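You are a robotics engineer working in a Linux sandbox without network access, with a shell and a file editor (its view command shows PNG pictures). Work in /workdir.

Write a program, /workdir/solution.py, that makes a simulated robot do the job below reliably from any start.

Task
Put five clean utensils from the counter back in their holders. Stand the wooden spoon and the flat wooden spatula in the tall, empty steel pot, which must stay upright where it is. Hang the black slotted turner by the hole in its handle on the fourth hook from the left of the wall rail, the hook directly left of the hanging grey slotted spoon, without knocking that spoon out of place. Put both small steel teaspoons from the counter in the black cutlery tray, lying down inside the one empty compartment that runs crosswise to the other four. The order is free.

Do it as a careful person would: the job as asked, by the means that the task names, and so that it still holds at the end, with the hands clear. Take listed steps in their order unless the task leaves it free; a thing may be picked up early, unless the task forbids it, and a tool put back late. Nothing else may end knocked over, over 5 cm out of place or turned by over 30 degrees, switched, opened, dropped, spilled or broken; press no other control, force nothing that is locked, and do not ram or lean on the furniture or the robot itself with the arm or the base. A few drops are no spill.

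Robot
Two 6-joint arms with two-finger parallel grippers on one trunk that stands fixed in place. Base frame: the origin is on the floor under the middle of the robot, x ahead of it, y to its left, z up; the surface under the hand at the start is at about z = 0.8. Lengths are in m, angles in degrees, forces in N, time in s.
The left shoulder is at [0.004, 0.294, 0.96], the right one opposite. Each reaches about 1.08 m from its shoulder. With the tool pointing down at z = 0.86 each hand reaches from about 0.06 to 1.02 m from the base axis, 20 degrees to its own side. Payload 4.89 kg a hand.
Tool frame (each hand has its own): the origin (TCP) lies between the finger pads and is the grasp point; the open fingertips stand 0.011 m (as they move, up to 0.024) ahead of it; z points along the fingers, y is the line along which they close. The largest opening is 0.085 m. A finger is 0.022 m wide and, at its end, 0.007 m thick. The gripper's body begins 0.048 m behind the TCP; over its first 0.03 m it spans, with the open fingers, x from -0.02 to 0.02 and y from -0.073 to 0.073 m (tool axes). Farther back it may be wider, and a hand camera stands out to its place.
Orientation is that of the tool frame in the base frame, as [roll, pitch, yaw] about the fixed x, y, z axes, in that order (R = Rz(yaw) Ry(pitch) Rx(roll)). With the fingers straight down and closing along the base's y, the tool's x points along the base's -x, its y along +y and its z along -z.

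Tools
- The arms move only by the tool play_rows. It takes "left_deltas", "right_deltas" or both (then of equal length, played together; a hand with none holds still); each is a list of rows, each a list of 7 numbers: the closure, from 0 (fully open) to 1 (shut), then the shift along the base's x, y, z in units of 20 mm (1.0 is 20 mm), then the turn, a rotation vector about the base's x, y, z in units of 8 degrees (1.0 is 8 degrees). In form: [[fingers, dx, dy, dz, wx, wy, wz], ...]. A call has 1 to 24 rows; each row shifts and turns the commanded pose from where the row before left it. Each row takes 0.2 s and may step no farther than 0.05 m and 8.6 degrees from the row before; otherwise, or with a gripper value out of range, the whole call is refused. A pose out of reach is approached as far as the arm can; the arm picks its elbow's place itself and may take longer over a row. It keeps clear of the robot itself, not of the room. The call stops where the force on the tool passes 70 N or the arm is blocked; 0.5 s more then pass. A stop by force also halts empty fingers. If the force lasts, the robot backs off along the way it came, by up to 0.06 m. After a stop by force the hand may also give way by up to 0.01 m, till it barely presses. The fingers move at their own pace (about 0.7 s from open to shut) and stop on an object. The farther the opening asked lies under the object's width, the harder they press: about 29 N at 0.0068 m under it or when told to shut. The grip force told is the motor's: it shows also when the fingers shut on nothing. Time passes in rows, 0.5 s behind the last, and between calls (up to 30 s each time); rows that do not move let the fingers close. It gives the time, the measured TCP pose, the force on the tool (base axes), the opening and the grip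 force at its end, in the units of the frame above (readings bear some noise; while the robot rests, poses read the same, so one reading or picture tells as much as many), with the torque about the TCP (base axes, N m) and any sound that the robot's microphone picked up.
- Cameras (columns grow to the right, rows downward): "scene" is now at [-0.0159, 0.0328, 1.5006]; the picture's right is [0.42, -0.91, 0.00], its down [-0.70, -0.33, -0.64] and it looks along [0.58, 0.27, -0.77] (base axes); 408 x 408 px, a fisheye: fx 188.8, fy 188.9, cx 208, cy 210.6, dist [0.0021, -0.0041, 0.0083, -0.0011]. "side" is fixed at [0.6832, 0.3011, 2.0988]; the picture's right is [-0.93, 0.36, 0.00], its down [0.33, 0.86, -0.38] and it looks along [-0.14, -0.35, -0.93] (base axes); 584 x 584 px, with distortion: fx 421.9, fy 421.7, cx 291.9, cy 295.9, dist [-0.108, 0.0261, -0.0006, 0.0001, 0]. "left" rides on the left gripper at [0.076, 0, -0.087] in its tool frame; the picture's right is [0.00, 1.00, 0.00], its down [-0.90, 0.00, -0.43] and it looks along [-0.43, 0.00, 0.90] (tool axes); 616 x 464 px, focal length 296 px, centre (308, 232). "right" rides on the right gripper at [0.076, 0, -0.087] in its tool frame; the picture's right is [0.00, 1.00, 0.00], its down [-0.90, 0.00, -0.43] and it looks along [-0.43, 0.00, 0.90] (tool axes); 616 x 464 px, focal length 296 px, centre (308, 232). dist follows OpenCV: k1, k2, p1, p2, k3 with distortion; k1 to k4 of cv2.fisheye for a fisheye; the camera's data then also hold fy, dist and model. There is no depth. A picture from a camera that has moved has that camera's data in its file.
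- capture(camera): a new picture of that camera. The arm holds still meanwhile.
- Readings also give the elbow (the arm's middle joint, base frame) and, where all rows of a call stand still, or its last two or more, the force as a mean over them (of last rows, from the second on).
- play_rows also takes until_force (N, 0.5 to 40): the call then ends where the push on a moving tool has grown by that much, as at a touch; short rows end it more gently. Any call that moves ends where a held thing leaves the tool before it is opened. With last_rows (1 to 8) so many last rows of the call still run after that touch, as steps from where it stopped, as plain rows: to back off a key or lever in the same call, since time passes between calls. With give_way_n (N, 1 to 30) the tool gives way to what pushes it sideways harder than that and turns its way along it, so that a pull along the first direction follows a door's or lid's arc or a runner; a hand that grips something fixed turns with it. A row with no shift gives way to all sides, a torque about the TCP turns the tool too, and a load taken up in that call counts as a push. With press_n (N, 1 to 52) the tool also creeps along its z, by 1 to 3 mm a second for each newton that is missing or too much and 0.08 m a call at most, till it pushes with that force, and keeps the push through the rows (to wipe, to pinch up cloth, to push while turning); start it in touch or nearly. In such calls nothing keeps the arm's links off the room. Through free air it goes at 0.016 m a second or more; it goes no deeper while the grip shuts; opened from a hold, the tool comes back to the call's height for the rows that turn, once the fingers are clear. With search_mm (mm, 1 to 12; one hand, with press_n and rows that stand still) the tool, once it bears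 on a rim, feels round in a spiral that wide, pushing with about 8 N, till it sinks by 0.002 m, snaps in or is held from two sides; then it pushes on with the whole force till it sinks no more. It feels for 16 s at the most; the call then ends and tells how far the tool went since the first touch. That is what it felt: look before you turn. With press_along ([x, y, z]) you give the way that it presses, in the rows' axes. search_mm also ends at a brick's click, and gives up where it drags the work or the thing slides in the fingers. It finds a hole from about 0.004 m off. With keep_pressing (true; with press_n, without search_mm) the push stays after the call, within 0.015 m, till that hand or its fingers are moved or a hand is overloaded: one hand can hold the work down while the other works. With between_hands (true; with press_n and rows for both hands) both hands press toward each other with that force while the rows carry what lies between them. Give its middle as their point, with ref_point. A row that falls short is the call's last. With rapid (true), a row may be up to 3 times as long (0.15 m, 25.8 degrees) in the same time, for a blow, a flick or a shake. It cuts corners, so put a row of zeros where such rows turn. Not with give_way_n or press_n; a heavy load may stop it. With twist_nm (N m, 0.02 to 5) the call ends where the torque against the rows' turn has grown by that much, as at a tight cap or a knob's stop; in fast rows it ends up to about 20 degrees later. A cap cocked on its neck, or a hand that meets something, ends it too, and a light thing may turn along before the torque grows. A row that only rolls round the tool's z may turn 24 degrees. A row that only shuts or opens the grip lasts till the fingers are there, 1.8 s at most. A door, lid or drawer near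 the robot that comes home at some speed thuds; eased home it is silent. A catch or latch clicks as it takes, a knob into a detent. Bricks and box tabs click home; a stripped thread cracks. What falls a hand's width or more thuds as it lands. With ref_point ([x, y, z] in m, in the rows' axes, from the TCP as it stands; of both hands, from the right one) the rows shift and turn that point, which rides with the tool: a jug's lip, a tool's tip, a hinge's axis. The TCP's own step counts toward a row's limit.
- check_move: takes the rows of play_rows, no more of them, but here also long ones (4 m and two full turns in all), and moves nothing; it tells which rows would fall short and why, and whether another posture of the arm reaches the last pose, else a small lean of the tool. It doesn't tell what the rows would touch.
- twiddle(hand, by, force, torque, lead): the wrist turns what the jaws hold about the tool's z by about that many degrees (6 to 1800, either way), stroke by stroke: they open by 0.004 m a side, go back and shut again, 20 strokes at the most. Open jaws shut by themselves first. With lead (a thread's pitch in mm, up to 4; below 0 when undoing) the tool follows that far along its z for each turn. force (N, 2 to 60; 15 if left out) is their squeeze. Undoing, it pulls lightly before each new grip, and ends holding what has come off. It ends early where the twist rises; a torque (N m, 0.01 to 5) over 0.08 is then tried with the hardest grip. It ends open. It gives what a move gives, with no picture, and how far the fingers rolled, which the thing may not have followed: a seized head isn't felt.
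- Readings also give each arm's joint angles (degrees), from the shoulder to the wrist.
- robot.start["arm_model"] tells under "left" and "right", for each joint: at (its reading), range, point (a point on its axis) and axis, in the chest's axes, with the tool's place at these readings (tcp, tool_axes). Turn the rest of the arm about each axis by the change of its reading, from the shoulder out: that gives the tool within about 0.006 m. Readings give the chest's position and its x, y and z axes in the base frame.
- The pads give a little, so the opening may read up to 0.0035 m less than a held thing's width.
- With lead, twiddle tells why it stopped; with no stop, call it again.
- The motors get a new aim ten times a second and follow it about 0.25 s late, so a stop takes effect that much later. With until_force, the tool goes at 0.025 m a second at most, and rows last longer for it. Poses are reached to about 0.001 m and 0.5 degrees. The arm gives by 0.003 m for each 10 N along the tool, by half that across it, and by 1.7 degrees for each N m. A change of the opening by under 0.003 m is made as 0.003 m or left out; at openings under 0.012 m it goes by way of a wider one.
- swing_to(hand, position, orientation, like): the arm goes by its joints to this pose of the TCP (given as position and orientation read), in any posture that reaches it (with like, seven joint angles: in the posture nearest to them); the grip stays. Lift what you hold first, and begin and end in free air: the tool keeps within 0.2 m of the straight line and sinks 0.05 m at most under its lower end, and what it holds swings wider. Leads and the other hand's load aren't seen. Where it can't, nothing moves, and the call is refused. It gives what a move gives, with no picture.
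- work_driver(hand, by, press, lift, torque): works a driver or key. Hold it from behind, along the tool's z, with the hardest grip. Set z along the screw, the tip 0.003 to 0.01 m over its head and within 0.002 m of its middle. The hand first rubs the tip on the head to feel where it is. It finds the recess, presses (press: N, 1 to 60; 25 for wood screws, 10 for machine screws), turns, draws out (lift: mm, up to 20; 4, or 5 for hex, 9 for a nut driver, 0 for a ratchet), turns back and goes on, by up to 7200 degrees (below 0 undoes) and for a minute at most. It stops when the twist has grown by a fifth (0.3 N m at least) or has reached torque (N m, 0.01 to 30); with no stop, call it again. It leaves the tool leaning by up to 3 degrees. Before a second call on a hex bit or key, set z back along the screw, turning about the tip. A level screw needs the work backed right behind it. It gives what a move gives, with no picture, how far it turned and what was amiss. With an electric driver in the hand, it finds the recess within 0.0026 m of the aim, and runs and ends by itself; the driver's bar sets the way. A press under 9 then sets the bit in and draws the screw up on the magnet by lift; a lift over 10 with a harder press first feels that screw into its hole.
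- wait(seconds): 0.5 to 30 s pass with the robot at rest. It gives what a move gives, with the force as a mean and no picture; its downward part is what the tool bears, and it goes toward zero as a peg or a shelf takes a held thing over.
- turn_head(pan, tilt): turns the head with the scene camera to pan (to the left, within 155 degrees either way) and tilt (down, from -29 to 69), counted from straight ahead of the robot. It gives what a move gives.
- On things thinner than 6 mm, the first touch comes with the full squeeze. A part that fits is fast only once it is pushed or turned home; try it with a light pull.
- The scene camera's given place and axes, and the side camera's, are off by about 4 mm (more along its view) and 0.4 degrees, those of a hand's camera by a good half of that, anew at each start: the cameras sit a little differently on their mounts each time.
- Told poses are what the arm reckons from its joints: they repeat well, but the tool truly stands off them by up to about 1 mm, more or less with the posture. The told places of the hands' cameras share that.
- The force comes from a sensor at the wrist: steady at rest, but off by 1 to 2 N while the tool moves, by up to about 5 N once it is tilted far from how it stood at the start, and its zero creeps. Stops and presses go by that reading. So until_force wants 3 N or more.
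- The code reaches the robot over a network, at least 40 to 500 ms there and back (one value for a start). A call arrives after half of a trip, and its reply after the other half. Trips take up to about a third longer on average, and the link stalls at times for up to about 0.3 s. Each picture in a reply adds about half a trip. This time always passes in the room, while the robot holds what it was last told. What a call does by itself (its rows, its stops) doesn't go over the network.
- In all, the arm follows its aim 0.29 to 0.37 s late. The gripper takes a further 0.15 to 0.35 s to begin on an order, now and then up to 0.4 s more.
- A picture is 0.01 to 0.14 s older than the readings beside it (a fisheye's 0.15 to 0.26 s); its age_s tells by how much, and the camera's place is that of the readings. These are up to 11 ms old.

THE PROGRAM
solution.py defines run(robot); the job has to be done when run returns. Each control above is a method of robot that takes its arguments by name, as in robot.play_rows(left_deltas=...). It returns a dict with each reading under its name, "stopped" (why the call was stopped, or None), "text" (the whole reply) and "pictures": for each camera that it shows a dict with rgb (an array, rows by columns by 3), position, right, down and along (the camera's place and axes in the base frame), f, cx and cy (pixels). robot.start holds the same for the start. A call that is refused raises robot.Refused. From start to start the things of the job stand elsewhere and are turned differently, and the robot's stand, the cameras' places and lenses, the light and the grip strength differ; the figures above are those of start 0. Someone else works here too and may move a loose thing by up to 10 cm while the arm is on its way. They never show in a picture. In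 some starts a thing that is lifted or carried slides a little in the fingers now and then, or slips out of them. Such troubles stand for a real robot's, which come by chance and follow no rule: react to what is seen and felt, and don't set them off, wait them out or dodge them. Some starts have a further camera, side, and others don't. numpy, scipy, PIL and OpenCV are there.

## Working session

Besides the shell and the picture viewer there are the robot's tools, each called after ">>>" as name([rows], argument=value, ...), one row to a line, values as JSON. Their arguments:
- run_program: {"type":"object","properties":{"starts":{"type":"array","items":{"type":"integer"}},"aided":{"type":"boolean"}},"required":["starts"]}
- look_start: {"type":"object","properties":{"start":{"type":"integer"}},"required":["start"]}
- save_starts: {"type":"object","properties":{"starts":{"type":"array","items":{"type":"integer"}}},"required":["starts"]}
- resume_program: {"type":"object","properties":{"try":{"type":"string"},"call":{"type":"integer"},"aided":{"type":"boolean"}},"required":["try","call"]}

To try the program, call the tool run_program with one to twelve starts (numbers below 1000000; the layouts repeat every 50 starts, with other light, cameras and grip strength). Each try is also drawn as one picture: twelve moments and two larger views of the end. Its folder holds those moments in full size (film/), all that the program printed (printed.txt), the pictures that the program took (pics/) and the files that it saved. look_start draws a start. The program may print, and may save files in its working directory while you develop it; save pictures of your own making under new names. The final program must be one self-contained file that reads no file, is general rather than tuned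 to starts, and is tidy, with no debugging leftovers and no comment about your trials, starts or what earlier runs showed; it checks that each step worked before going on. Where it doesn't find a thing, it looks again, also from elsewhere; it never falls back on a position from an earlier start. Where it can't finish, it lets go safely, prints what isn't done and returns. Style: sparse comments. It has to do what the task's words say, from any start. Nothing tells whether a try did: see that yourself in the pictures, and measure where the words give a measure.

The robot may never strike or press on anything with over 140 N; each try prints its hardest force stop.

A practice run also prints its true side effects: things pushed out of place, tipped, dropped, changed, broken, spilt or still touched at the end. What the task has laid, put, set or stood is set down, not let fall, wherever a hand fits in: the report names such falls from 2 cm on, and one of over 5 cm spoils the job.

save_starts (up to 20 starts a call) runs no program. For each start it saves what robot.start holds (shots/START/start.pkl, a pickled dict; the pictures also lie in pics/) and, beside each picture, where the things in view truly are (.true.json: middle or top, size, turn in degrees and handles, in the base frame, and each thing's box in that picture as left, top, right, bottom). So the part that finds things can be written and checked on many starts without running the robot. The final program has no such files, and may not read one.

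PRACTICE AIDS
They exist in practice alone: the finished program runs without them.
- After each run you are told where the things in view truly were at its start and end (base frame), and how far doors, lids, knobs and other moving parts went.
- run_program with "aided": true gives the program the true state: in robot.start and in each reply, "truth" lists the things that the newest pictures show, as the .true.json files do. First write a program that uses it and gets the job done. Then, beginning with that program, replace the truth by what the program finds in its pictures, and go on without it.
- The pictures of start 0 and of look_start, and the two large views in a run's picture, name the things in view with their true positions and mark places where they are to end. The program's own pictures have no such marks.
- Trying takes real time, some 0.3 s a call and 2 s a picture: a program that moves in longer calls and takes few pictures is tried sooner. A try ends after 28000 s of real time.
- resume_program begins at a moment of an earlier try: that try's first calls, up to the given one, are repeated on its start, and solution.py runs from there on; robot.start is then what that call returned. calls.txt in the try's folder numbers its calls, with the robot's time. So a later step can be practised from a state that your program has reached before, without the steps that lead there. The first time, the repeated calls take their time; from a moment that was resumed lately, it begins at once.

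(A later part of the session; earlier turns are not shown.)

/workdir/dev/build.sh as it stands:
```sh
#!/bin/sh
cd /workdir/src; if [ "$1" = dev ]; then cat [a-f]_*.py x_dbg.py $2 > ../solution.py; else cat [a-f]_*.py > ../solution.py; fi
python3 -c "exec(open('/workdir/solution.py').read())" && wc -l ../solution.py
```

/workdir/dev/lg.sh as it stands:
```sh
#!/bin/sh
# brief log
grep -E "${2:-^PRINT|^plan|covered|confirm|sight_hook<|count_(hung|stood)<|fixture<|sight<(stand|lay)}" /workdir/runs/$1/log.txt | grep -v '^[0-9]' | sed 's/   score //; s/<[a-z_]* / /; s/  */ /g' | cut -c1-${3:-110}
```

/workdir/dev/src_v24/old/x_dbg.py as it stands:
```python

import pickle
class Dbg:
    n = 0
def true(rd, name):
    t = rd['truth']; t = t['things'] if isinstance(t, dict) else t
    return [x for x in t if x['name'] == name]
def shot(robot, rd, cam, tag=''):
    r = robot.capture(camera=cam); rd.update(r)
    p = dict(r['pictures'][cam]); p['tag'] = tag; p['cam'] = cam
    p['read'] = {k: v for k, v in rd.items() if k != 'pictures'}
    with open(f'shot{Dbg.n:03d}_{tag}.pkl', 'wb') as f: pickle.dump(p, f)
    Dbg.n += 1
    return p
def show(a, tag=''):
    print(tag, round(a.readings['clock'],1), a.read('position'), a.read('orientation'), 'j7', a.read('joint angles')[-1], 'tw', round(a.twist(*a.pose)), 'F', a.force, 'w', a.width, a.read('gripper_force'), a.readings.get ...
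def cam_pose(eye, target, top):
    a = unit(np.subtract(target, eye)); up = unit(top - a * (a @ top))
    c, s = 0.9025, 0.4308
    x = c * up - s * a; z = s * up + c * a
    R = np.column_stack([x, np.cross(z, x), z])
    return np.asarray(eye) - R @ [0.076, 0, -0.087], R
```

>>> run_program(starts=[209,210,214,215,216,217,220,223])

```text
start 209: the program ran to its end; ended at 575 s after 256 calls; force stops 0; side effects: none; picture: runs/028_start209/film.png
truly, at the start (base frame, m): wooden spoon middle [0.37, 0.12, 0.808], turned -90.0 degrees; oil pot top [0.501, 0.254, 0.804], turned -136.0 degrees; wooden spatula middle [0.29, 0.12, 0.806], turned -90.0 degrees; turner middle [0.59, -0.01, 0.81], turned -180.0 degrees; fourth utensil rail hook top [0.937, -0.057, 1.405], turned -90.0 degrees; teaspoon middle [0.607, 0.107, 0.807], turned -175.0 degrees; cutlery tray top [0.44, -0.092, 0.804], turned 0.0 degrees; teaspoon middle [0.666, -0.256, 0.807], turned -120.0 degrees; slotted spoon middle [0.938, -0.15, 1.247], turned 173.0 degrees
truly, at the end (base frame, m): wooden spoon middle [0.539, 0.255, 0.933], turned -173.0 degrees; oil pot top [0.501, 0.254, 0.804], turned -136.0 degrees; wooden spatula middle [0.548, 0.24, 0.914], turned 167.0 degrees; turner middle [0.939, -0.057, 1.246], turned -12.0 degrees; fourth utensil rail hook top [0.937, -0.057, 1.405], turned -90.0 degrees; teaspoon middle [0.402, -0.09, 0.811], turned -177.0 degrees; cutlery tray top [0.44, -0.092, 0.804], turned 0.0 degrees; teaspoon middle [0.479, -0.094, 0.811], turned -170.0 degrees; slotted spoon middle [0.938, -0.15, 1.247], turned 173.0 degrees; right burner knob middle [0.561, 0.557, 0.858], turned to -0.0 degrees (shut 0.0, open 170.0);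 middle burner knob middle [0.567, 0.72, 0.858], turned to -0.0 degrees (shut 0.0, open 170.0); fried drumstick middle [0.615, 0.788, 0.936], turned -90.0 degrees; pan support middle [0.682, 0.511, 0.912], turned -94.0 degrees; sponge middle [0.538, -0.445, 0.816]; fried thigh middle [0.665, 0.739, 0.938], turned -90.0 degrees; mesh colander middle [0.659, 0.798, 0.945], turned -90.0 degrees
truly, parts that move: right burner knob turns from 0 (shut) to 170 (open) degrees: -0 at the start, -0 to -0 on the way, -0 at the end; middle burner knob turns from 0 (shut) to 170 (open) degrees: -0 at the start, -0 to -0 on the way, -0 at the end; kitchen scale tare button slides from 0 (shut) to 2 (open) mm: -0 at the start, -0 to -0 on the way, -0 at the end; top right unit drawer slides from 0 (shut) to 595 (open) mm: 0 at the start, 0 to 0 on the way, 0 at the end; socket switch turns from -7 (shut) to 7 (open) degrees: -7 at the start, -7 to -7 on the way, -7 at the end; second socket switch turns from -7 (shut) to 7 (open) degrees: 7 at the start, 7 to 7 on the way, 7 at the end
Setback: the grip failed at the turner
Done: the turner on its hook
Setback: the teaspoon slipped out
Done: both teaspoons in the tray
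Done: the wooden spoon and spatula in the pot

start 210: the program ran to its end; ended at 394 s after 182 calls; force stops 0; side effects: none; picture: runs/028_start210/film.png
truly, at the start (base frame, m): wooden spoon middle [0.37, 0.12, 0.808], turned -90.0 degrees; oil pot top [0.564, 0.273, 0.804], turned 21.0 degrees; wooden spatula middle [0.28, 0.25, 0.806], turned -81.0 degrees; turner middle [0.59, -0.01, 0.81], turned -180.0 degrees; fourth utensil rail hook top [0.937, -0.057, 1.405], turned -90.0 degrees; teaspoon middle [0.512, 0.098, 0.807], turned 42.0 degrees; cutlery tray top [0.44, -0.092, 0.804], turned 0.0 degrees; teaspoon middle [0.643, -0.205, 0.807], turned -103.0 degrees; slotted spoon middle [0.938, -0.15, 1.247], turned 173.0 degrees; spoon middle [0.486, -0.293, 0.813], turned -96.0 degrees; soup spoon middle [0.555, -0.293, 0.813], turned -96.0 degrees; cutlery tray middle [0.44, -0.23, 0.825], turned 0.0 degrees; soup spoon middle [0.529, -0.233, 0.813], turned 84.0 degrees; spoon middle [0.462, -0.233, 0.813], turned 84.0 degrees; fork middle [0.419, -0.263, 0.815], turned 89.0 degrees; fork middle [0.393, -0.263, 0.815], turned 91.0 degrees
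truly, at the end (base frame, m): wooden spoon middle [0.602, 0.276, 0.932], turned -169.0 degrees; oil pot top [0.564, 0.273, 0.804], turned 21.0 degrees; wooden spatula middle [0.612, 0.262, 0.915], turned 172.0 degrees; turner middle [0.939, -0.057, 1.246], turned -7.0 degrees; fourth utensil rail hook top [0.937, -0.057, 1.405], turned -90.0 degrees; teaspoon middle [0.403, -0.092, 0.811], turned -175.0 degrees; cutlery tray top [0.44, -0.092, 0.804], turned 0.0 degrees; teaspoon middle [0.48, -0.094, 0.811], turned -169.0 degrees; slotted spoon middle [0.938, -0.15, 1.247], turned 173.0 degrees; right burner knob middle [0.561, 0.557, 0.858], turned to -0.0 degrees (shut 0.0, open 170.0); middle burner knob middle [0.567, 0.72, 0.858], turned to -0.0 degrees (shut 0.0, open 170.0); fried drumstick middle [0.615, 0.788, 0.936], turned -90.0 degrees; pan support middle [0.682, 0.511, 0.912], turned -94.0 degrees; sponge middle [0.538, -0.445, 0.816]; fried thigh middle [0.665, 0.739, 0.938], turned -90.0 degrees; mesh colander middle [0.659, 0.798, 0.945], turned -90.0 degrees
truly, parts that move: right burner knob turns from 0 (shut) to 170 (open) degrees: -0 at the start, -0 to -0 on the way, -0 at the end; middle burner knob turns from 0 (shut) to 170 (open) degrees: -0 at the start, -0 to -0 on the way, -0 at the end; top right unit drawer slides from 0 (shut) to 595 (open) mm: 0 at the start, 0 to 0 on the way, 0 at the end; second socket switch turns from -7 (shut) to 7 (open) degrees: 7 at the start, 7 to 7 on the way, 7 at the end; second right unit drawer slides from 0 (shut) to 595 (open) mm: 0 at the start, 0 to 0 on the way, 0 at the end; kitchen scale tare button slides from 0 (shut) to 2 (open) mm: -0 at the start, -0 to -0 on the way, -0 at the end
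Done: the turner on its hook
Done: both teaspoons in the tray
Done: the wooden spoon and spatula in the pot

start 214: the program ran to its end; ended at 511 s after 225 calls; force stops 0; side effects: none; picture: runs/028_start214/film.png
truly, at the start (base frame, m): wooden spoon middle [0.32, 0.17, 0.808], turned -90.0 degrees; oil pot top [0.522, 0.239, 0.804], turned -5.0 degrees; wooden spatula middle [0.229, 0.264, 0.806], turned -96.0 degrees; turner middle [0.54, 0.04, 0.81], turned -180.0 degrees; fourth utensil rail hook top [0.887, -0.007, 1.405], turned -90.0 degrees; teaspoon middle [0.5, 0.13, 0.807], turned -180.0 degrees; cutlery tray top [0.39, -0.042, 0.804], turned 0.0 degrees; teaspoon middle [0.599, -0.125, 0.807], turned -68.0 degrees; slotted spoon middle [0.888, -0.1, 1.247], turned 173.0 degrees; soup spoon middle [0.505, -0.243, 0.813], turned -96.0 degrees; spoon middle [0.436, -0.243, 0.813], turned -96.0 degrees; sponge middle [0.488, -0.395, 0.816]; soup spoon middle [0.479, -0.183, 0.813], turned 84.0 degrees; cutlery tray middle [0.39, -0.18, 0.825], turned 0.0 degrees; spoon middle [0.412, -0.183, 0.813], turned 84.0 degrees
truly, at the end (base frame, m): wooden spoon middle [0.56, 0.241, 0.932], turned -174.0 degrees; oil pot top [0.522, 0.239, 0.804], turned -5.0 degrees; wooden spatula middle [0.569, 0.225, 0.914], turned 166.0 degrees; turner middle [0.889, -0.007, 1.246], turned 4.0 degrees; fourth utensil rail hook top [0.887, -0.007, 1.405], turned -90.0 degrees; teaspoon middle [0.424, -0.043, 0.811], turned 3.0 degrees; cutlery tray top [0.39, -0.042, 0.804], turned 0.0 degrees; teaspoon middle [0.354, -0.039, 0.811], turned -175.0 degrees; slotted spoon middle [0.888, -0.1, 1.247], turned 173.0 degrees; right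 burner knob middle [0.511, 0.607, 0.858], turned to -0.0 degrees (shut 0.0, open 170.0); pan support middle [0.632, 0.561, 0.912], turned -94.0 degrees; middle burner knob middle [0.517, 0.77, 0.858], turned to -0.0 degrees (shut 0.0, open 170.0); fried thigh middle [0.615, 0.789, 0.938], turned -90.0 degrees; fried drumstick middle [0.565, 0.838, 0.936], turned -90.0 degrees; sponge middle [0.488, -0.395, 0.816]; mesh colander middle [0.609, 0.848, 0.945], turned -90.0 degrees
truly, parts that move: right burner knob turns from 0 (shut) to 170 (open) degrees: -0 at the start, -0 to -0 on the way, -0 at the end; middle burner knob turns from 0 (shut) to 170 (open) degrees: -0 at the start, -0 to -0 on the way, -0 at the end; kitchen scale tare button slides from 0 (shut) to 2 (open) mm: -0 at the start, -0 to -0 on the way, -0 at the end; second socket switch turns from -7 (shut) to 7 (open) degrees: 7 at the start, 7 to 7 on the way, 7 at the end; socket switch turns from -7 (shut) to 7 (open) degrees: -7 at the start, -7 to -7 on the way, -7 at the end; top right unit drawer slides from 0 (shut) to 595 (open) mm: 0 at the start, 0 to 0 on the way, 0 at the end
Done: the turner on its hook
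Done: both teaspoons in the tray
Done: the wooden spoon and spatula in the pot

start 215: the program ran to its end; ended at 466 s after 214 calls; force stops 0; side effects: none; picture: runs/028_start215/film.png
truly, at the start (base frame, m): wooden spoon middle [0.32, 0.17, 0.808], turned -90.0 degrees; oil pot top [0.475, 0.304, 0.804], turned -112.0 degrees; wooden spatula middle [0.24, 0.17, 0.806], turned -90.0 degrees; turner middle [0.54, 0.04, 0.81], turned 180.0 degrees; fourth utensil rail hook top [0.887, -0.007, 1.405], turned -90.0 degrees; teaspoon middle [0.454, 0.116, 0.807], turned -8.0 degrees; cutlery tray top [0.39, -0.042, 0.804], turned 0.0 degrees; teaspoon middle [0.638, -0.066, 0.807], turned 5.0 degrees; slotted spoon middle [0.888, -0.1, 1.247], turned 173.0 degrees
truly, at the end (base frame, m): wooden spoon middle [0.512, 0.307, 0.933], turned -168.0 degrees; oil pot top [0.473, 0.303, 0.804], turned -113.0 degrees; wooden spatula middle [0.522, 0.294, 0.915], turned 172.0 degrees; turner middle [0.889, -0.007, 1.246], turned -15.0 degrees; fourth utensil rail hook top [0.887, -0.007, 1.405], turned -90.0 degrees; teaspoon middle [0.356, -0.039, 0.811], turned 10.0 degrees; cutlery tray top [0.39, -0.042, 0.804], turned 0.0 degrees; teaspoon middle [0.428, -0.044, 0.811], turned 5.0 degrees; slotted spoon middle [0.888, -0.1, 1.247], turned 173.0 degrees; right burner knob middle [0.511, 0.607, 0.858], turned to -0.0 degrees (shut 0.0, open 170.0); pan support middle [0.632, 0.561, 0.912], turned -94.0 degrees; middle burner knob middle [0.517, 0.77, 0.858], turned to -0.0 degrees (shut 0.0, open 170.0); fried thigh middle [0.616, 0.789, 0.938], turned -90.0 degrees; fried drumstick middle [0.565, 0.838, 0.936], turned -90.0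 degrees; sponge middle [0.488, -0.395, 0.816]; onion sliver middle [0.673, 0.697, 0.896], turned 82.0 degrees
truly, parts that move: right burner knob turns from 0 (shut) to 170 (open) degrees: -0 at the start, -0 to -0 on the way, -0 at the end; middle burner knob turns from 0 (shut) to 170 (open) degrees: -0 at the start, -0 to -0 on the way, -0 at the end; kitchen scale tare button slides from 0 (shut) to 2 (open) mm: -0 at the start, -0 to -0 on the way, -0 at the end; second socket switch turns from -7 (shut) to 7 (open) degrees: 7 at the start, 7 to 7 on the way, 7 at the end; socket switch turns from -7 (shut) to 7 (open) degrees: -7 at the start, -7 to -7 on the way, -7 at the end; top right unit drawer slides from 0 (shut) to 595 (open) mm: 0 at the start, 0 to 0 on the way, 0 at the end
Done: the turner on its hook
Done: both teaspoons in the tray
Setback: the wooden spoon slipped out
Done: the wooden spoon and spatula in the pot

start 216: the program ran to its end; ended at 451 s after 186 calls; force stops 0; side effects: none; picture: runs/028_start216/film.png
truly, at the start (base frame, m): wooden spoon middle [0.377, 0.151, 0.808], turned -94.0 degrees; oil pot top [0.63, 0.195, 0.804], turned -87.0 degrees; wooden spatula middle [0.29, 0.12, 0.806], turned -90.0 degrees; turner middle [0.59, -0.01, 0.81], turned 180.0 degrees; fourth utensil rail hook top [0.937, -0.057, 1.405], turned -90.0 degrees; teaspoon middle [0.491, 0.288, 0.807], turned -68.0 degrees; cutlery tray top [0.44, -0.092, 0.804], turned 0.0 degrees; teaspoon middle [0.661, -0.245, 0.807], turned 46.0 degrees; slotted spoon middle [0.938, -0.15, 1.247], turned 173.0 degrees
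truly, at the end (base frame, m): wooden spoon middle [0.666, 0.197, 0.932], turned -174.0 degrees; oil pot top [0.628, 0.195, 0.804], turned -87.0 degrees; wooden spatula middle [0.675, 0.181, 0.914], turned 167.0 degrees; turner middle [0.939, -0.057, 1.246], turned 7.0 degrees; fourth utensil rail hook top [0.937, -0.057, 1.405], turned -90.0 degrees; teaspoon middle [0.478, -0.095, 0.811], turned -170.0 degrees; cutlery tray top [0.44, -0.092, 0.804], turned 0.0 degrees; teaspoon middle [0.402, -0.092, 0.811], turned -175.0 degrees; slotted spoon middle [0.938, -0.15, 1.247], turned 173.0 degrees; right burner knob middle [0.561, 0.557, 0.858], turned to -0.0 degrees (shut 0.0, open 170.0); middle burner knob middle [0.567, 0.72, 0.858], turned to -0.0 degrees (shut 0.0, open 170.0); fried drumstick middle [0.615, 0.788, 0.936], turned -90.0 degrees; pan support middle [0.682, 0.511, 0.912], turned -94.0 degrees; sponge middle [0.538, -0.445, 0.816]; fried thigh middle [0.666, 0.739, 0.938], turned -90.0 degrees; mesh colander middle [0.659, 0.798, 0.945], turned -90.0 degrees
truly, parts that move: right burner knob turns from 0 (shut) to 170 (open) degrees: -0 at the start, -0 to -0 on the way, -0 at the end; middle burner knob turns from 0 (shut) to 170 (open) degrees: -0 at the start, -0 to -0 on the way, -0 at the end; kitchen scale tare button slides from 0 (shut) to 2 (open) mm: -0 at the start, -0 to -0 on the way, -0 at the end; top right unit drawer slides from 0 (shut) to 595 (open) mm: 0 at the start, 0 to 0 on the way, 0 at the end; socket switch turns from -7 (shut) to 7 (open) degrees: -7 at the start, -7 to -7 on the way, -7 at the end; second socket switch turns from -7 (shut) to 7 (open) degrees: 7 at the start, 7 to 7 on the way, 7 at the end
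Done: the turner on its hook
Done: both teaspoons in the tray
Done: the wooden spoon and spatula in the pot

start 217: the program ran to its end; ended at 405 s after 183 calls; force stops 0; side effects: none; picture: runs/028_start217/film.png
truly, at the start (base frame, m): wooden spoon middle [0.32, 0.07, 0.808], turned -90.0 degrees; oil pot top [0.463, 0.229, 0.804], turned 16.0 degrees; wooden spatula middle [0.24, 0.07, 0.806], turned -90.0 degrees; turner middle [0.54, -0.06, 0.81], turned 180.0 degrees; fourth utensil rail hook top [0.887, -0.107, 1.405], turned -90.0 degrees; teaspoon middle [0.65, 0.129, 0.807], turned -71.0 degrees; cutlery tray top [0.39, -0.142, 0.804], turned 0.0 degrees; teaspoon middle [0.588, -0.309, 0.807], turned -69.0 degrees; slotted spoon middle [0.888, -0.2, 1.247], turned 173.0 degrees
truly, at the end (base frame, m): wooden spoon middle [0.504, 0.229, 0.927], turned -179.0 degrees; oil pot top [0.462, 0.229, 0.804], turned 16.0 degrees; wooden spatula middle [0.513, 0.224, 0.915], turned 169.0 degrees; turner middle [0.889, -0.107, 1.246], turned -15.0 degrees; fourth utensil rail hook top [0.887, -0.107, 1.405], turned -90.0 degrees; teaspoon middle [0.429, -0.147, 0.812], turned -173.0 degrees; cutlery tray top [0.39, -0.142, 0.804], turned 0.0 degrees; teaspoon middle [0.355, -0.143, 0.811], turned -175.0 degrees; slotted spoon middle [0.888, -0.2, 1.247], turned 173.0 degrees; right burner knob middle [0.511, 0.507, 0.858], turned to -0.0 degrees (shut 0.0, open 170.0); fried drumstick middle [0.565, 0.738, 0.936], turned -90.0 degrees; middle burner knob middle [0.517, 0.67, 0.858], turned to -0.0 degrees (shut 0.0, open 170.0); fried thigh middle [0.616, 0.689, 0.938], turned -90.0 degrees; mesh colander middle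 [0.609, 0.748, 0.945], turned -90.0 degrees; sponge middle [0.488, -0.495, 0.816]; pan support middle [0.632, 0.461, 0.912], turned -94.0 degrees
truly, parts that move: right burner knob turns from 0 (shut) to 170 (open) degrees: -0 at the start, -0 to -0 on the way, -0 at the end; middle burner knob turns from 0 (shut) to 170 (open) degrees: -0 at the start, -0 to -0 on the way, -0 at the end; socket switch turns from -7 (shut) to 7 (open) degrees: -7 at the start, -7 to -7 on the way, -7 at the end; second socket switch turns from -7 (shut) to 7 (open) degrees: 7 at the start, 7 to 7 on the way, 7 at the end; top right unit drawer slides from 0 (shut) to 595 (open) mm: 0 at the start, 0 to 0 on the way, 0 at the end; kitchen scale tare button slides from 0 (shut) to 2 (open) mm: -0 at the start, -0 to -0 on the way, -0 at the end
Done: the turner on its hook
Done: both teaspoons in the tray
Done: the wooden spoon and spatula in the pot

start 220: the program ran to its end; ended at 512 s after 223 calls; force stops 0; side effects: none; picture: runs/028_start220/film.png
truly, at the start (base frame, m): wooden spoon middle [0.351, 0.215, 0.808], turned -83.0 degrees; oil pot top [0.569, 0.269, 0.804], turned -36.0 degrees; wooden spatula middle [0.243, 0.21, 0.806], turned 80.0 degrees; turner middle [0.54, -0.01, 0.81], turned -180.0 degrees; fourth utensil rail hook top [0.887, -0.057, 1.405], turned -90.0 degrees; teaspoon middle [0.548, 0.085, 0.807], turned -160.0 degrees; cutlery tray top [0.39, -0.092, 0.804], turned 0.0 degrees; teaspoon middle [0.656, -0.098, 0.807], turned -12.0 degrees; slotted spoon middle [0.888, -0.15, 1.247], turned 173.0 degrees; soup spoon middle [0.505, -0.293, 0.813], turned -96.0 degrees; soup spoon middle [0.479, -0.233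, 0.813], turned 84.0 degrees; spoon middle [0.436, -0.293, 0.813], turned -96.0 degrees; cutlery tray middle [0.39, -0.23, 0.825], turned 0.0 degrees; spoon middle [0.412, -0.233, 0.813], turned 84.0 degrees; fork middle [0.369, -0.263, 0.815], turned 89.0 degrees; sponge middle [0.488, -0.445, 0.816]
truly, at the end (base frame, m): wooden spoon middle [0.605, 0.272, 0.933], turned -169.0 degrees; oil pot top [0.568, 0.269, 0.804], turned -36.0 degrees; wooden spatula middle [0.616, 0.257, 0.914], turned 171.0 degrees; turner middle [0.888, -0.057, 1.246], turned -8.0 degrees; fourth utensil rail hook top [0.887, -0.057, 1.405], turned -90.0 degrees; teaspoon middle [0.352, -0.092, 0.811], turned -175.0 degrees; cutlery tray top [0.39, -0.092, 0.804], turned 0.0 degrees; teaspoon middle [0.435, -0.094, 0.811], turned -170.0 degrees; slotted spoon middle [0.888, -0.15, 1.247], turned 173.0 degrees; right burner knob middle [0.511, 0.557, 0.858], turned to -0.0 degrees (shut 0.0, open 170.0); middle burner knob middle [0.517, 0.72, 0.858], turned to -0.0 degrees (shut 0.0, open 170.0); pan support middle [0.632, 0.511, 0.912], turned -94.0 degrees; fried thigh middle [0.615, 0.739, 0.938], turned -90.0 degrees; fried drumstick middle [0.565, 0.788, 0.936], turned -90.0 degrees; sponge middle [0.488, -0.445, 0.816]; mesh colander middle [0.609, 0.798, 0.945], turned -90.0 degrees
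truly, parts that move: right burner knob turns from 0 (shut) to 170 (open) degrees: -0 at the start, -0 to -0 on the way, -0 at the end; middle burner knob turns from 0 (shut) to 170 (open) degrees: -0 at the start, -0 to -0 on the way, -0 at the end; socket switch turns from -7 (shut) to 7 (open) degrees: -7 at the start, -7 to -7 on the way, -7 at the end; second socket switch turns from -7 (shut) to 7 (open) degrees: 7 at the start, 7 to 7 on the way, 7 at the end; kitchen scale tare button slides from 0 (shut) to 2 (open) mm: -0 at the start, -0 to -0 on the way, -0 at the end; top right unit drawer slides from 0 (shut) to 595 (open) mm: 0 at the start, 0 to 0 on the way, 0 at the end
Setback: the grip failed at the turner
Done: the turner on its hook
Done: both teaspoons in the tray
Done: the wooden spoon and spatula in the pot

start 223: the program ran to its end; ended at 614 s after 257 calls; force stops 0; side effects: none; picture: runs/028_start223/film.png
truly, at the start (base frame, m): wooden spoon middle [0.32, 0.17, 0.808], turned -90.0 degrees; oil pot top [0.464, 0.292, 0.804], turned -124.0 degrees; wooden spatula middle [0.24, 0.17, 0.806], turned -90.0 degrees; turner middle [0.54, 0.04, 0.81], turned -180.0 degrees; fourth utensil rail hook top [0.887, -0.007, 1.405], turned -90.0 degrees; teaspoon middle [0.601, 0.137, 0.807], turned 170.0 degrees; cutlery tray top [0.39, -0.042, 0.804], turned 0.0 degrees; teaspoon middle [0.591, -0.176, 0.807], turned 108.0 degrees; slotted spoon middle [0.888, -0.1, 1.247], turned 173.0 degrees; soup spoon middle [0.505, -0.243, 0.813], turned -96.0 degrees; spoon middle [0.436, -0.243, 0.813], turned -96.0 degrees; sponge middle [0.488, -0.395, 0.816]; soup spoon middle [0.479, -0.183, 0.813], turned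 84.0 degrees; cutlery tray middle [0.39, -0.18, 0.825], turned 0.0 degrees; spoon middle [0.412, -0.183, 0.813], turned 84.0 degrees
truly, at the end (base frame, m): wooden spoon middle [0.502, 0.298, 0.931], turned -170.0 degrees; oil pot top [0.463, 0.292, 0.804], turned -124.0 degrees; wooden spatula middle [0.512, 0.282, 0.914], turned 170.0 degrees; turner middle [0.888, -0.007, 1.246], turned -4.0 degrees; fourth utensil rail hook top [0.887, -0.007, 1.405], turned -90.0 degrees; teaspoon middle [0.354, -0.038, 0.811], turned -177.0 degrees; cutlery tray top [0.39, -0.042, 0.804], turned 0.0 degrees; teaspoon middle [0.432, -0.043, 0.811], turned -171.0 degrees; slotted spoon middle [0.888, -0.1, 1.247], turned 173.0 degrees; right burner knob middle [0.511, 0.607, 0.858], turned to -0.0 degrees (shut 0.0, open 170.0); pan support middle [0.632, 0.561, 0.912], turned -94.0 degrees; middle burner knob middle [0.517, 0.77, 0.858], turned to -0.0 degrees (shut 0.0, open 170.0); fried thigh middle [0.615, 0.789, 0.938], turned -90.0 degrees; fried drumstick middle [0.565, 0.838, 0.936], turned -90.0 degrees; sponge middle [0.488, -0.395, 0.816]; onion sliver middle [0.673, 0.697, 0.896], turned 82.0 degrees
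truly, parts that move: right burner knob turns from 0 (shut) to 170 (open) degrees: -0 at the start, -0 to -0 on the way, -0 at the end; middle burner knob turns from 0 (shut) to 170 (open) degrees: -0 at the start, -0 to -0 on the way, -0 at the end; kitchen scale tare button slides from 0 (shut) to 2 (open) mm: -0 at the start, -0 to -0 on the way, -0 at the end; second socket switch turns from -7 (shut) to 7 (open) degrees: 7 at the start, 7 to 7 on the way, 7 at the end; socket switch turns from -7 (shut) to 7 (open) degrees: -7 at the start, -7 to -7 on the way, -7 at the end; top right unit drawer slides from 0 (shut) to 595 (open) mm: 0 at the start, 0 to 0 on the way, 0 at the end
Done: the turner on its hook
Setback: the teaspoon slipped out
Setback: the grip failed at the teaspoon
Done: both teaspoons in the tray
Done: the wooden spoon and spatula in the pot
```

```bash
cd /workdir; for r in 209 220; do dev/lg.sh 028_start$r '^plan tur' | awk 'NR%2==0'; done; dev/lg.sh 028_start223 '^plan tea|Setback' | awk '!/plan/ || ++n%2==0'; for d in runs/02[2348]_*; do echo -n "$(basename $d | cut -c10-):$(grep -c 'feel<thread' $d/log.txt)/$(grep -c 'shot.* stand' $d/log.txt) "; done; echo; grep -E "feel<thread|feel<hang" runs/028_start214/log.txt | cut -c1-135 | head -8; dev/lg.sh 028_start214 '^plan' | awk 'NR%2==0'
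```

```text
plan turner [ 0.5882 -0.0092 0.8 180.1705 0. ] right (0, -0.024, (-25, 0)) 7.8
plan turner [ 0.5771 0.0687 0.8 181.2791 0. ] right (0, -0.024, (-15, 0)) 6.3
plan turner [ 0.5377 -0.0093 0.8 180.0517 0. ] right (0, -0.024, (-25, 0)) 7.8
plan turner [ 0.5364 0.0207 0.8 181.2256 0. ] right (0, -0.014, (-25, 0)) 7.3
plan teaspoon [ 0.6011 0.1367 0.8 169.9334 0. ] left (0, -0.01, (0, 0)) 8.0
PRINT Setback: the teaspoon slipped out
plan teaspoon [ 0.7069 -0.0144 0.8169 -170.4549 15.8984] right (0, -0.01, (0, 0)) 7.9
plan teaspoon [ 0.5918 -0.1752 0.8 108.0807 0. ] right (0, -0.01, (0, 0)) 7.6
PRINT Setback: the grip failed at the teaspoon
plan teaspoon [ 0.6477 -0.1541 0.8 112.0079 0. ] right (0, 0.0, (0, 0)) 7.1
13:10/2 22:10/2 27:10/2 29:10/2 31:10/2 38:10/2 32:10/2 33:10/2 34:10/2 35:10/2 36:10/2 37:10/2 39:10/2 88:10/2 100:10/2 101:10/2 102:10/2 103:10/2 104:10/2 105:10/2 106:10/2 107:10/2 108:10/2 111:10/2 209:10/2 210:10/2 214:10/2 215:10/2 216:10/2 217:10/2 220:10/2 223:10/2 
108 r feel<thread [ 0.7328 -0.0064  1.3951] err [0.1 0.3 0.2] F [ 0.7 -2.3  0.3] w 0.0088 j7 21.1  
110 r feel<thread [ 0.7376 -0.0071  1.3743] err [ 0.8 -0.4 -0.2] F [ 0.8 -2.4  0.8] w 0.0088 j7 19.1  
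112 r feel<thread [ 0.7457 -0.0062  1.3538] err [-0.2  0.5  0.3] F [ 1.1 -2.6  0.9] w 0.0088 j7 16.4  
115 r feel<thread [ 0.7601 -0.006   1.328 ] err [0.5 0.7 1.1] F [ 2.  -3.   1.3] w 0.0088 j7 11.4  
117 r feel<thread [ 0.7749 -0.0062  1.3121] err [ 0.5  0.5 -0.3] F [ 2.1 -3.1  2. ] w 0.0088 j7 7.7  
119 r feel<thread [ 0.792  -0.0069  1.2957] err [ 0.4 -0.2  0. ] F [ 2.8 -3.2  1.9] w 0.0088 j7 3.0  
121 r feel<thread [ 0.8189 -0.0066  1.2776] err [ 0.7  0.1 -0.3] F [ 4.3 -3.4  3.6] w 0.0088 j7 -3.5  
123 r feel<thread [ 0.846  -0.006   1.2675] err [ 0.2  0.7 -1. ] F [ 4.5 -4.   3.4] w 0.0088 j7 -7.8  
plan turner [ 0.5372 0.0399 0.8 179.8021 0. ] right (0, -0.024, (-25, 0)) 7.8
plan teaspoon [ 0.5993 -0.1259 0.8 291.9395 0. ] right (0, -0.01, (0, 0)) 7.5
plan teaspoon [ 0.4963 0.1299 0.8 179.9246 0. ] left (180, -0.01, (45, 0)) -0.4
plan wooden spatula [ 0.2277 0.2652 0.8 264.3356 0. ] left (0, 0.045, (0, -10)) -1.5
plan wooden spatula [ 0.3882 0.2512 0.8 264.7747 0. ] left (0, -0.055, (0, 0)) 7.6
plan wooden spoon [ 0.3191 0.17 0.8 270.2349 0. ] left (0, -0.055, (0, 0)) 7.5
```

```bash
cd /workdir; dev/build.sh; cp -r src dev/src_v28; grep -nE "open\(|pickle|note\(|truth|Dbg|TODO|start [0-9]" solution.py; grep -n "#" solution.py; tail -52 solution.py; md5sum solution.py
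```

```text
1080 ../solution.py
29:# ---------------------------------------------------------------- geometry
91:# ---------------------------------------------------------------- arms
161:            # The arm comes to rest a little off its aim, so only a share of a small miss is put down to the aim.
229:# ---------------------------------------------------------------- what things look like (mm)
373:# ---------------------------------------------------------------- seeing
566:# ---------------------------------------------------------------- grasps
640:# ---------------------------------------------------------------- the job
644:# The hole's way along the hook: mm from the tip in x and z, and the handle's greatest angle from upright.
671:    # Finding things
748:    # Taking up and putting back
848:    # The turner
941:    # The teaspoons
986:    # The wooden utensils
1039:    # All of it
        R = dipped(180 + lean, 50)
        rim = pot + 0.052 * bearing(lean) + Z * 0.12
        shape = SPOON.outline(R, unit(rim - view.origin), np.zeros(3), -10)
        for count in range(2):
            pose = fit([view], shape, rim, [R[:, 0], R[:, 1], turning(0.1)], [0.02, 0.045, 0.08])
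            if view.score(shape, pose) < 0.35:
                return count
            view.hide(shape.at(pose), shape.channel)
        return 2

    # All of it

    def attempt(self, step):
        """Clears the hands and runs a step. Returns what it gives, or None after a setback."""
        try:
            self.clear_hands()
            return step()
        except self.troubles as trouble:
            print(f'Setback: {trouble}')
            self.stale = True
            return None

    def refresh(self, kinds):
        """Surveys the counter if things may have moved. Returns whether it did."""
        stale = self.stale
        if stale:
            self.attempt(lambda: self.survey(kinds))
        return stale

    def chore(self, kinds, wanted, do, count):
        """Repeats a step till the holder shows as many things as wanted. Returns whether it does."""
        done = self.carried = 0
        for _ in range(wanted + 8):
            self.refresh(kinds)
            self.attempt(do)
            refreshed = self.refresh(kinds)
            propped = sum(place[2] != COUNTER for _, place in self.lying)
            done, before = min(self.attempt(count) or 0, self.carried - propped), done
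            if done >= wanted:
                return True
            self.stale |= done <= before and not refreshed
        return False


def run(robot):
    job = Job(robot)
    chores = [('the turner on its hook', [TURNER, TEASPOON, SPATULA, SPOON], 1, job.hang, job.count_hung),
              ('both teaspoons in the tray', [TEASPOON, SPATULA, SPOON], 2, job.lay, job.count_laid),
              ('the wooden spoon and spatula in the pot', [SPATULA, SPOON], 2, job.stand, job.count_stood)]
    for name, *chore in chores:
        print(f'{"Done" if job.chore(*chore) else "Not done"}: {name}')
    job.attempt(job.clear_hands)
58aaf4c4e65beaadc1ad2f8642ee6f04  solution.py
```

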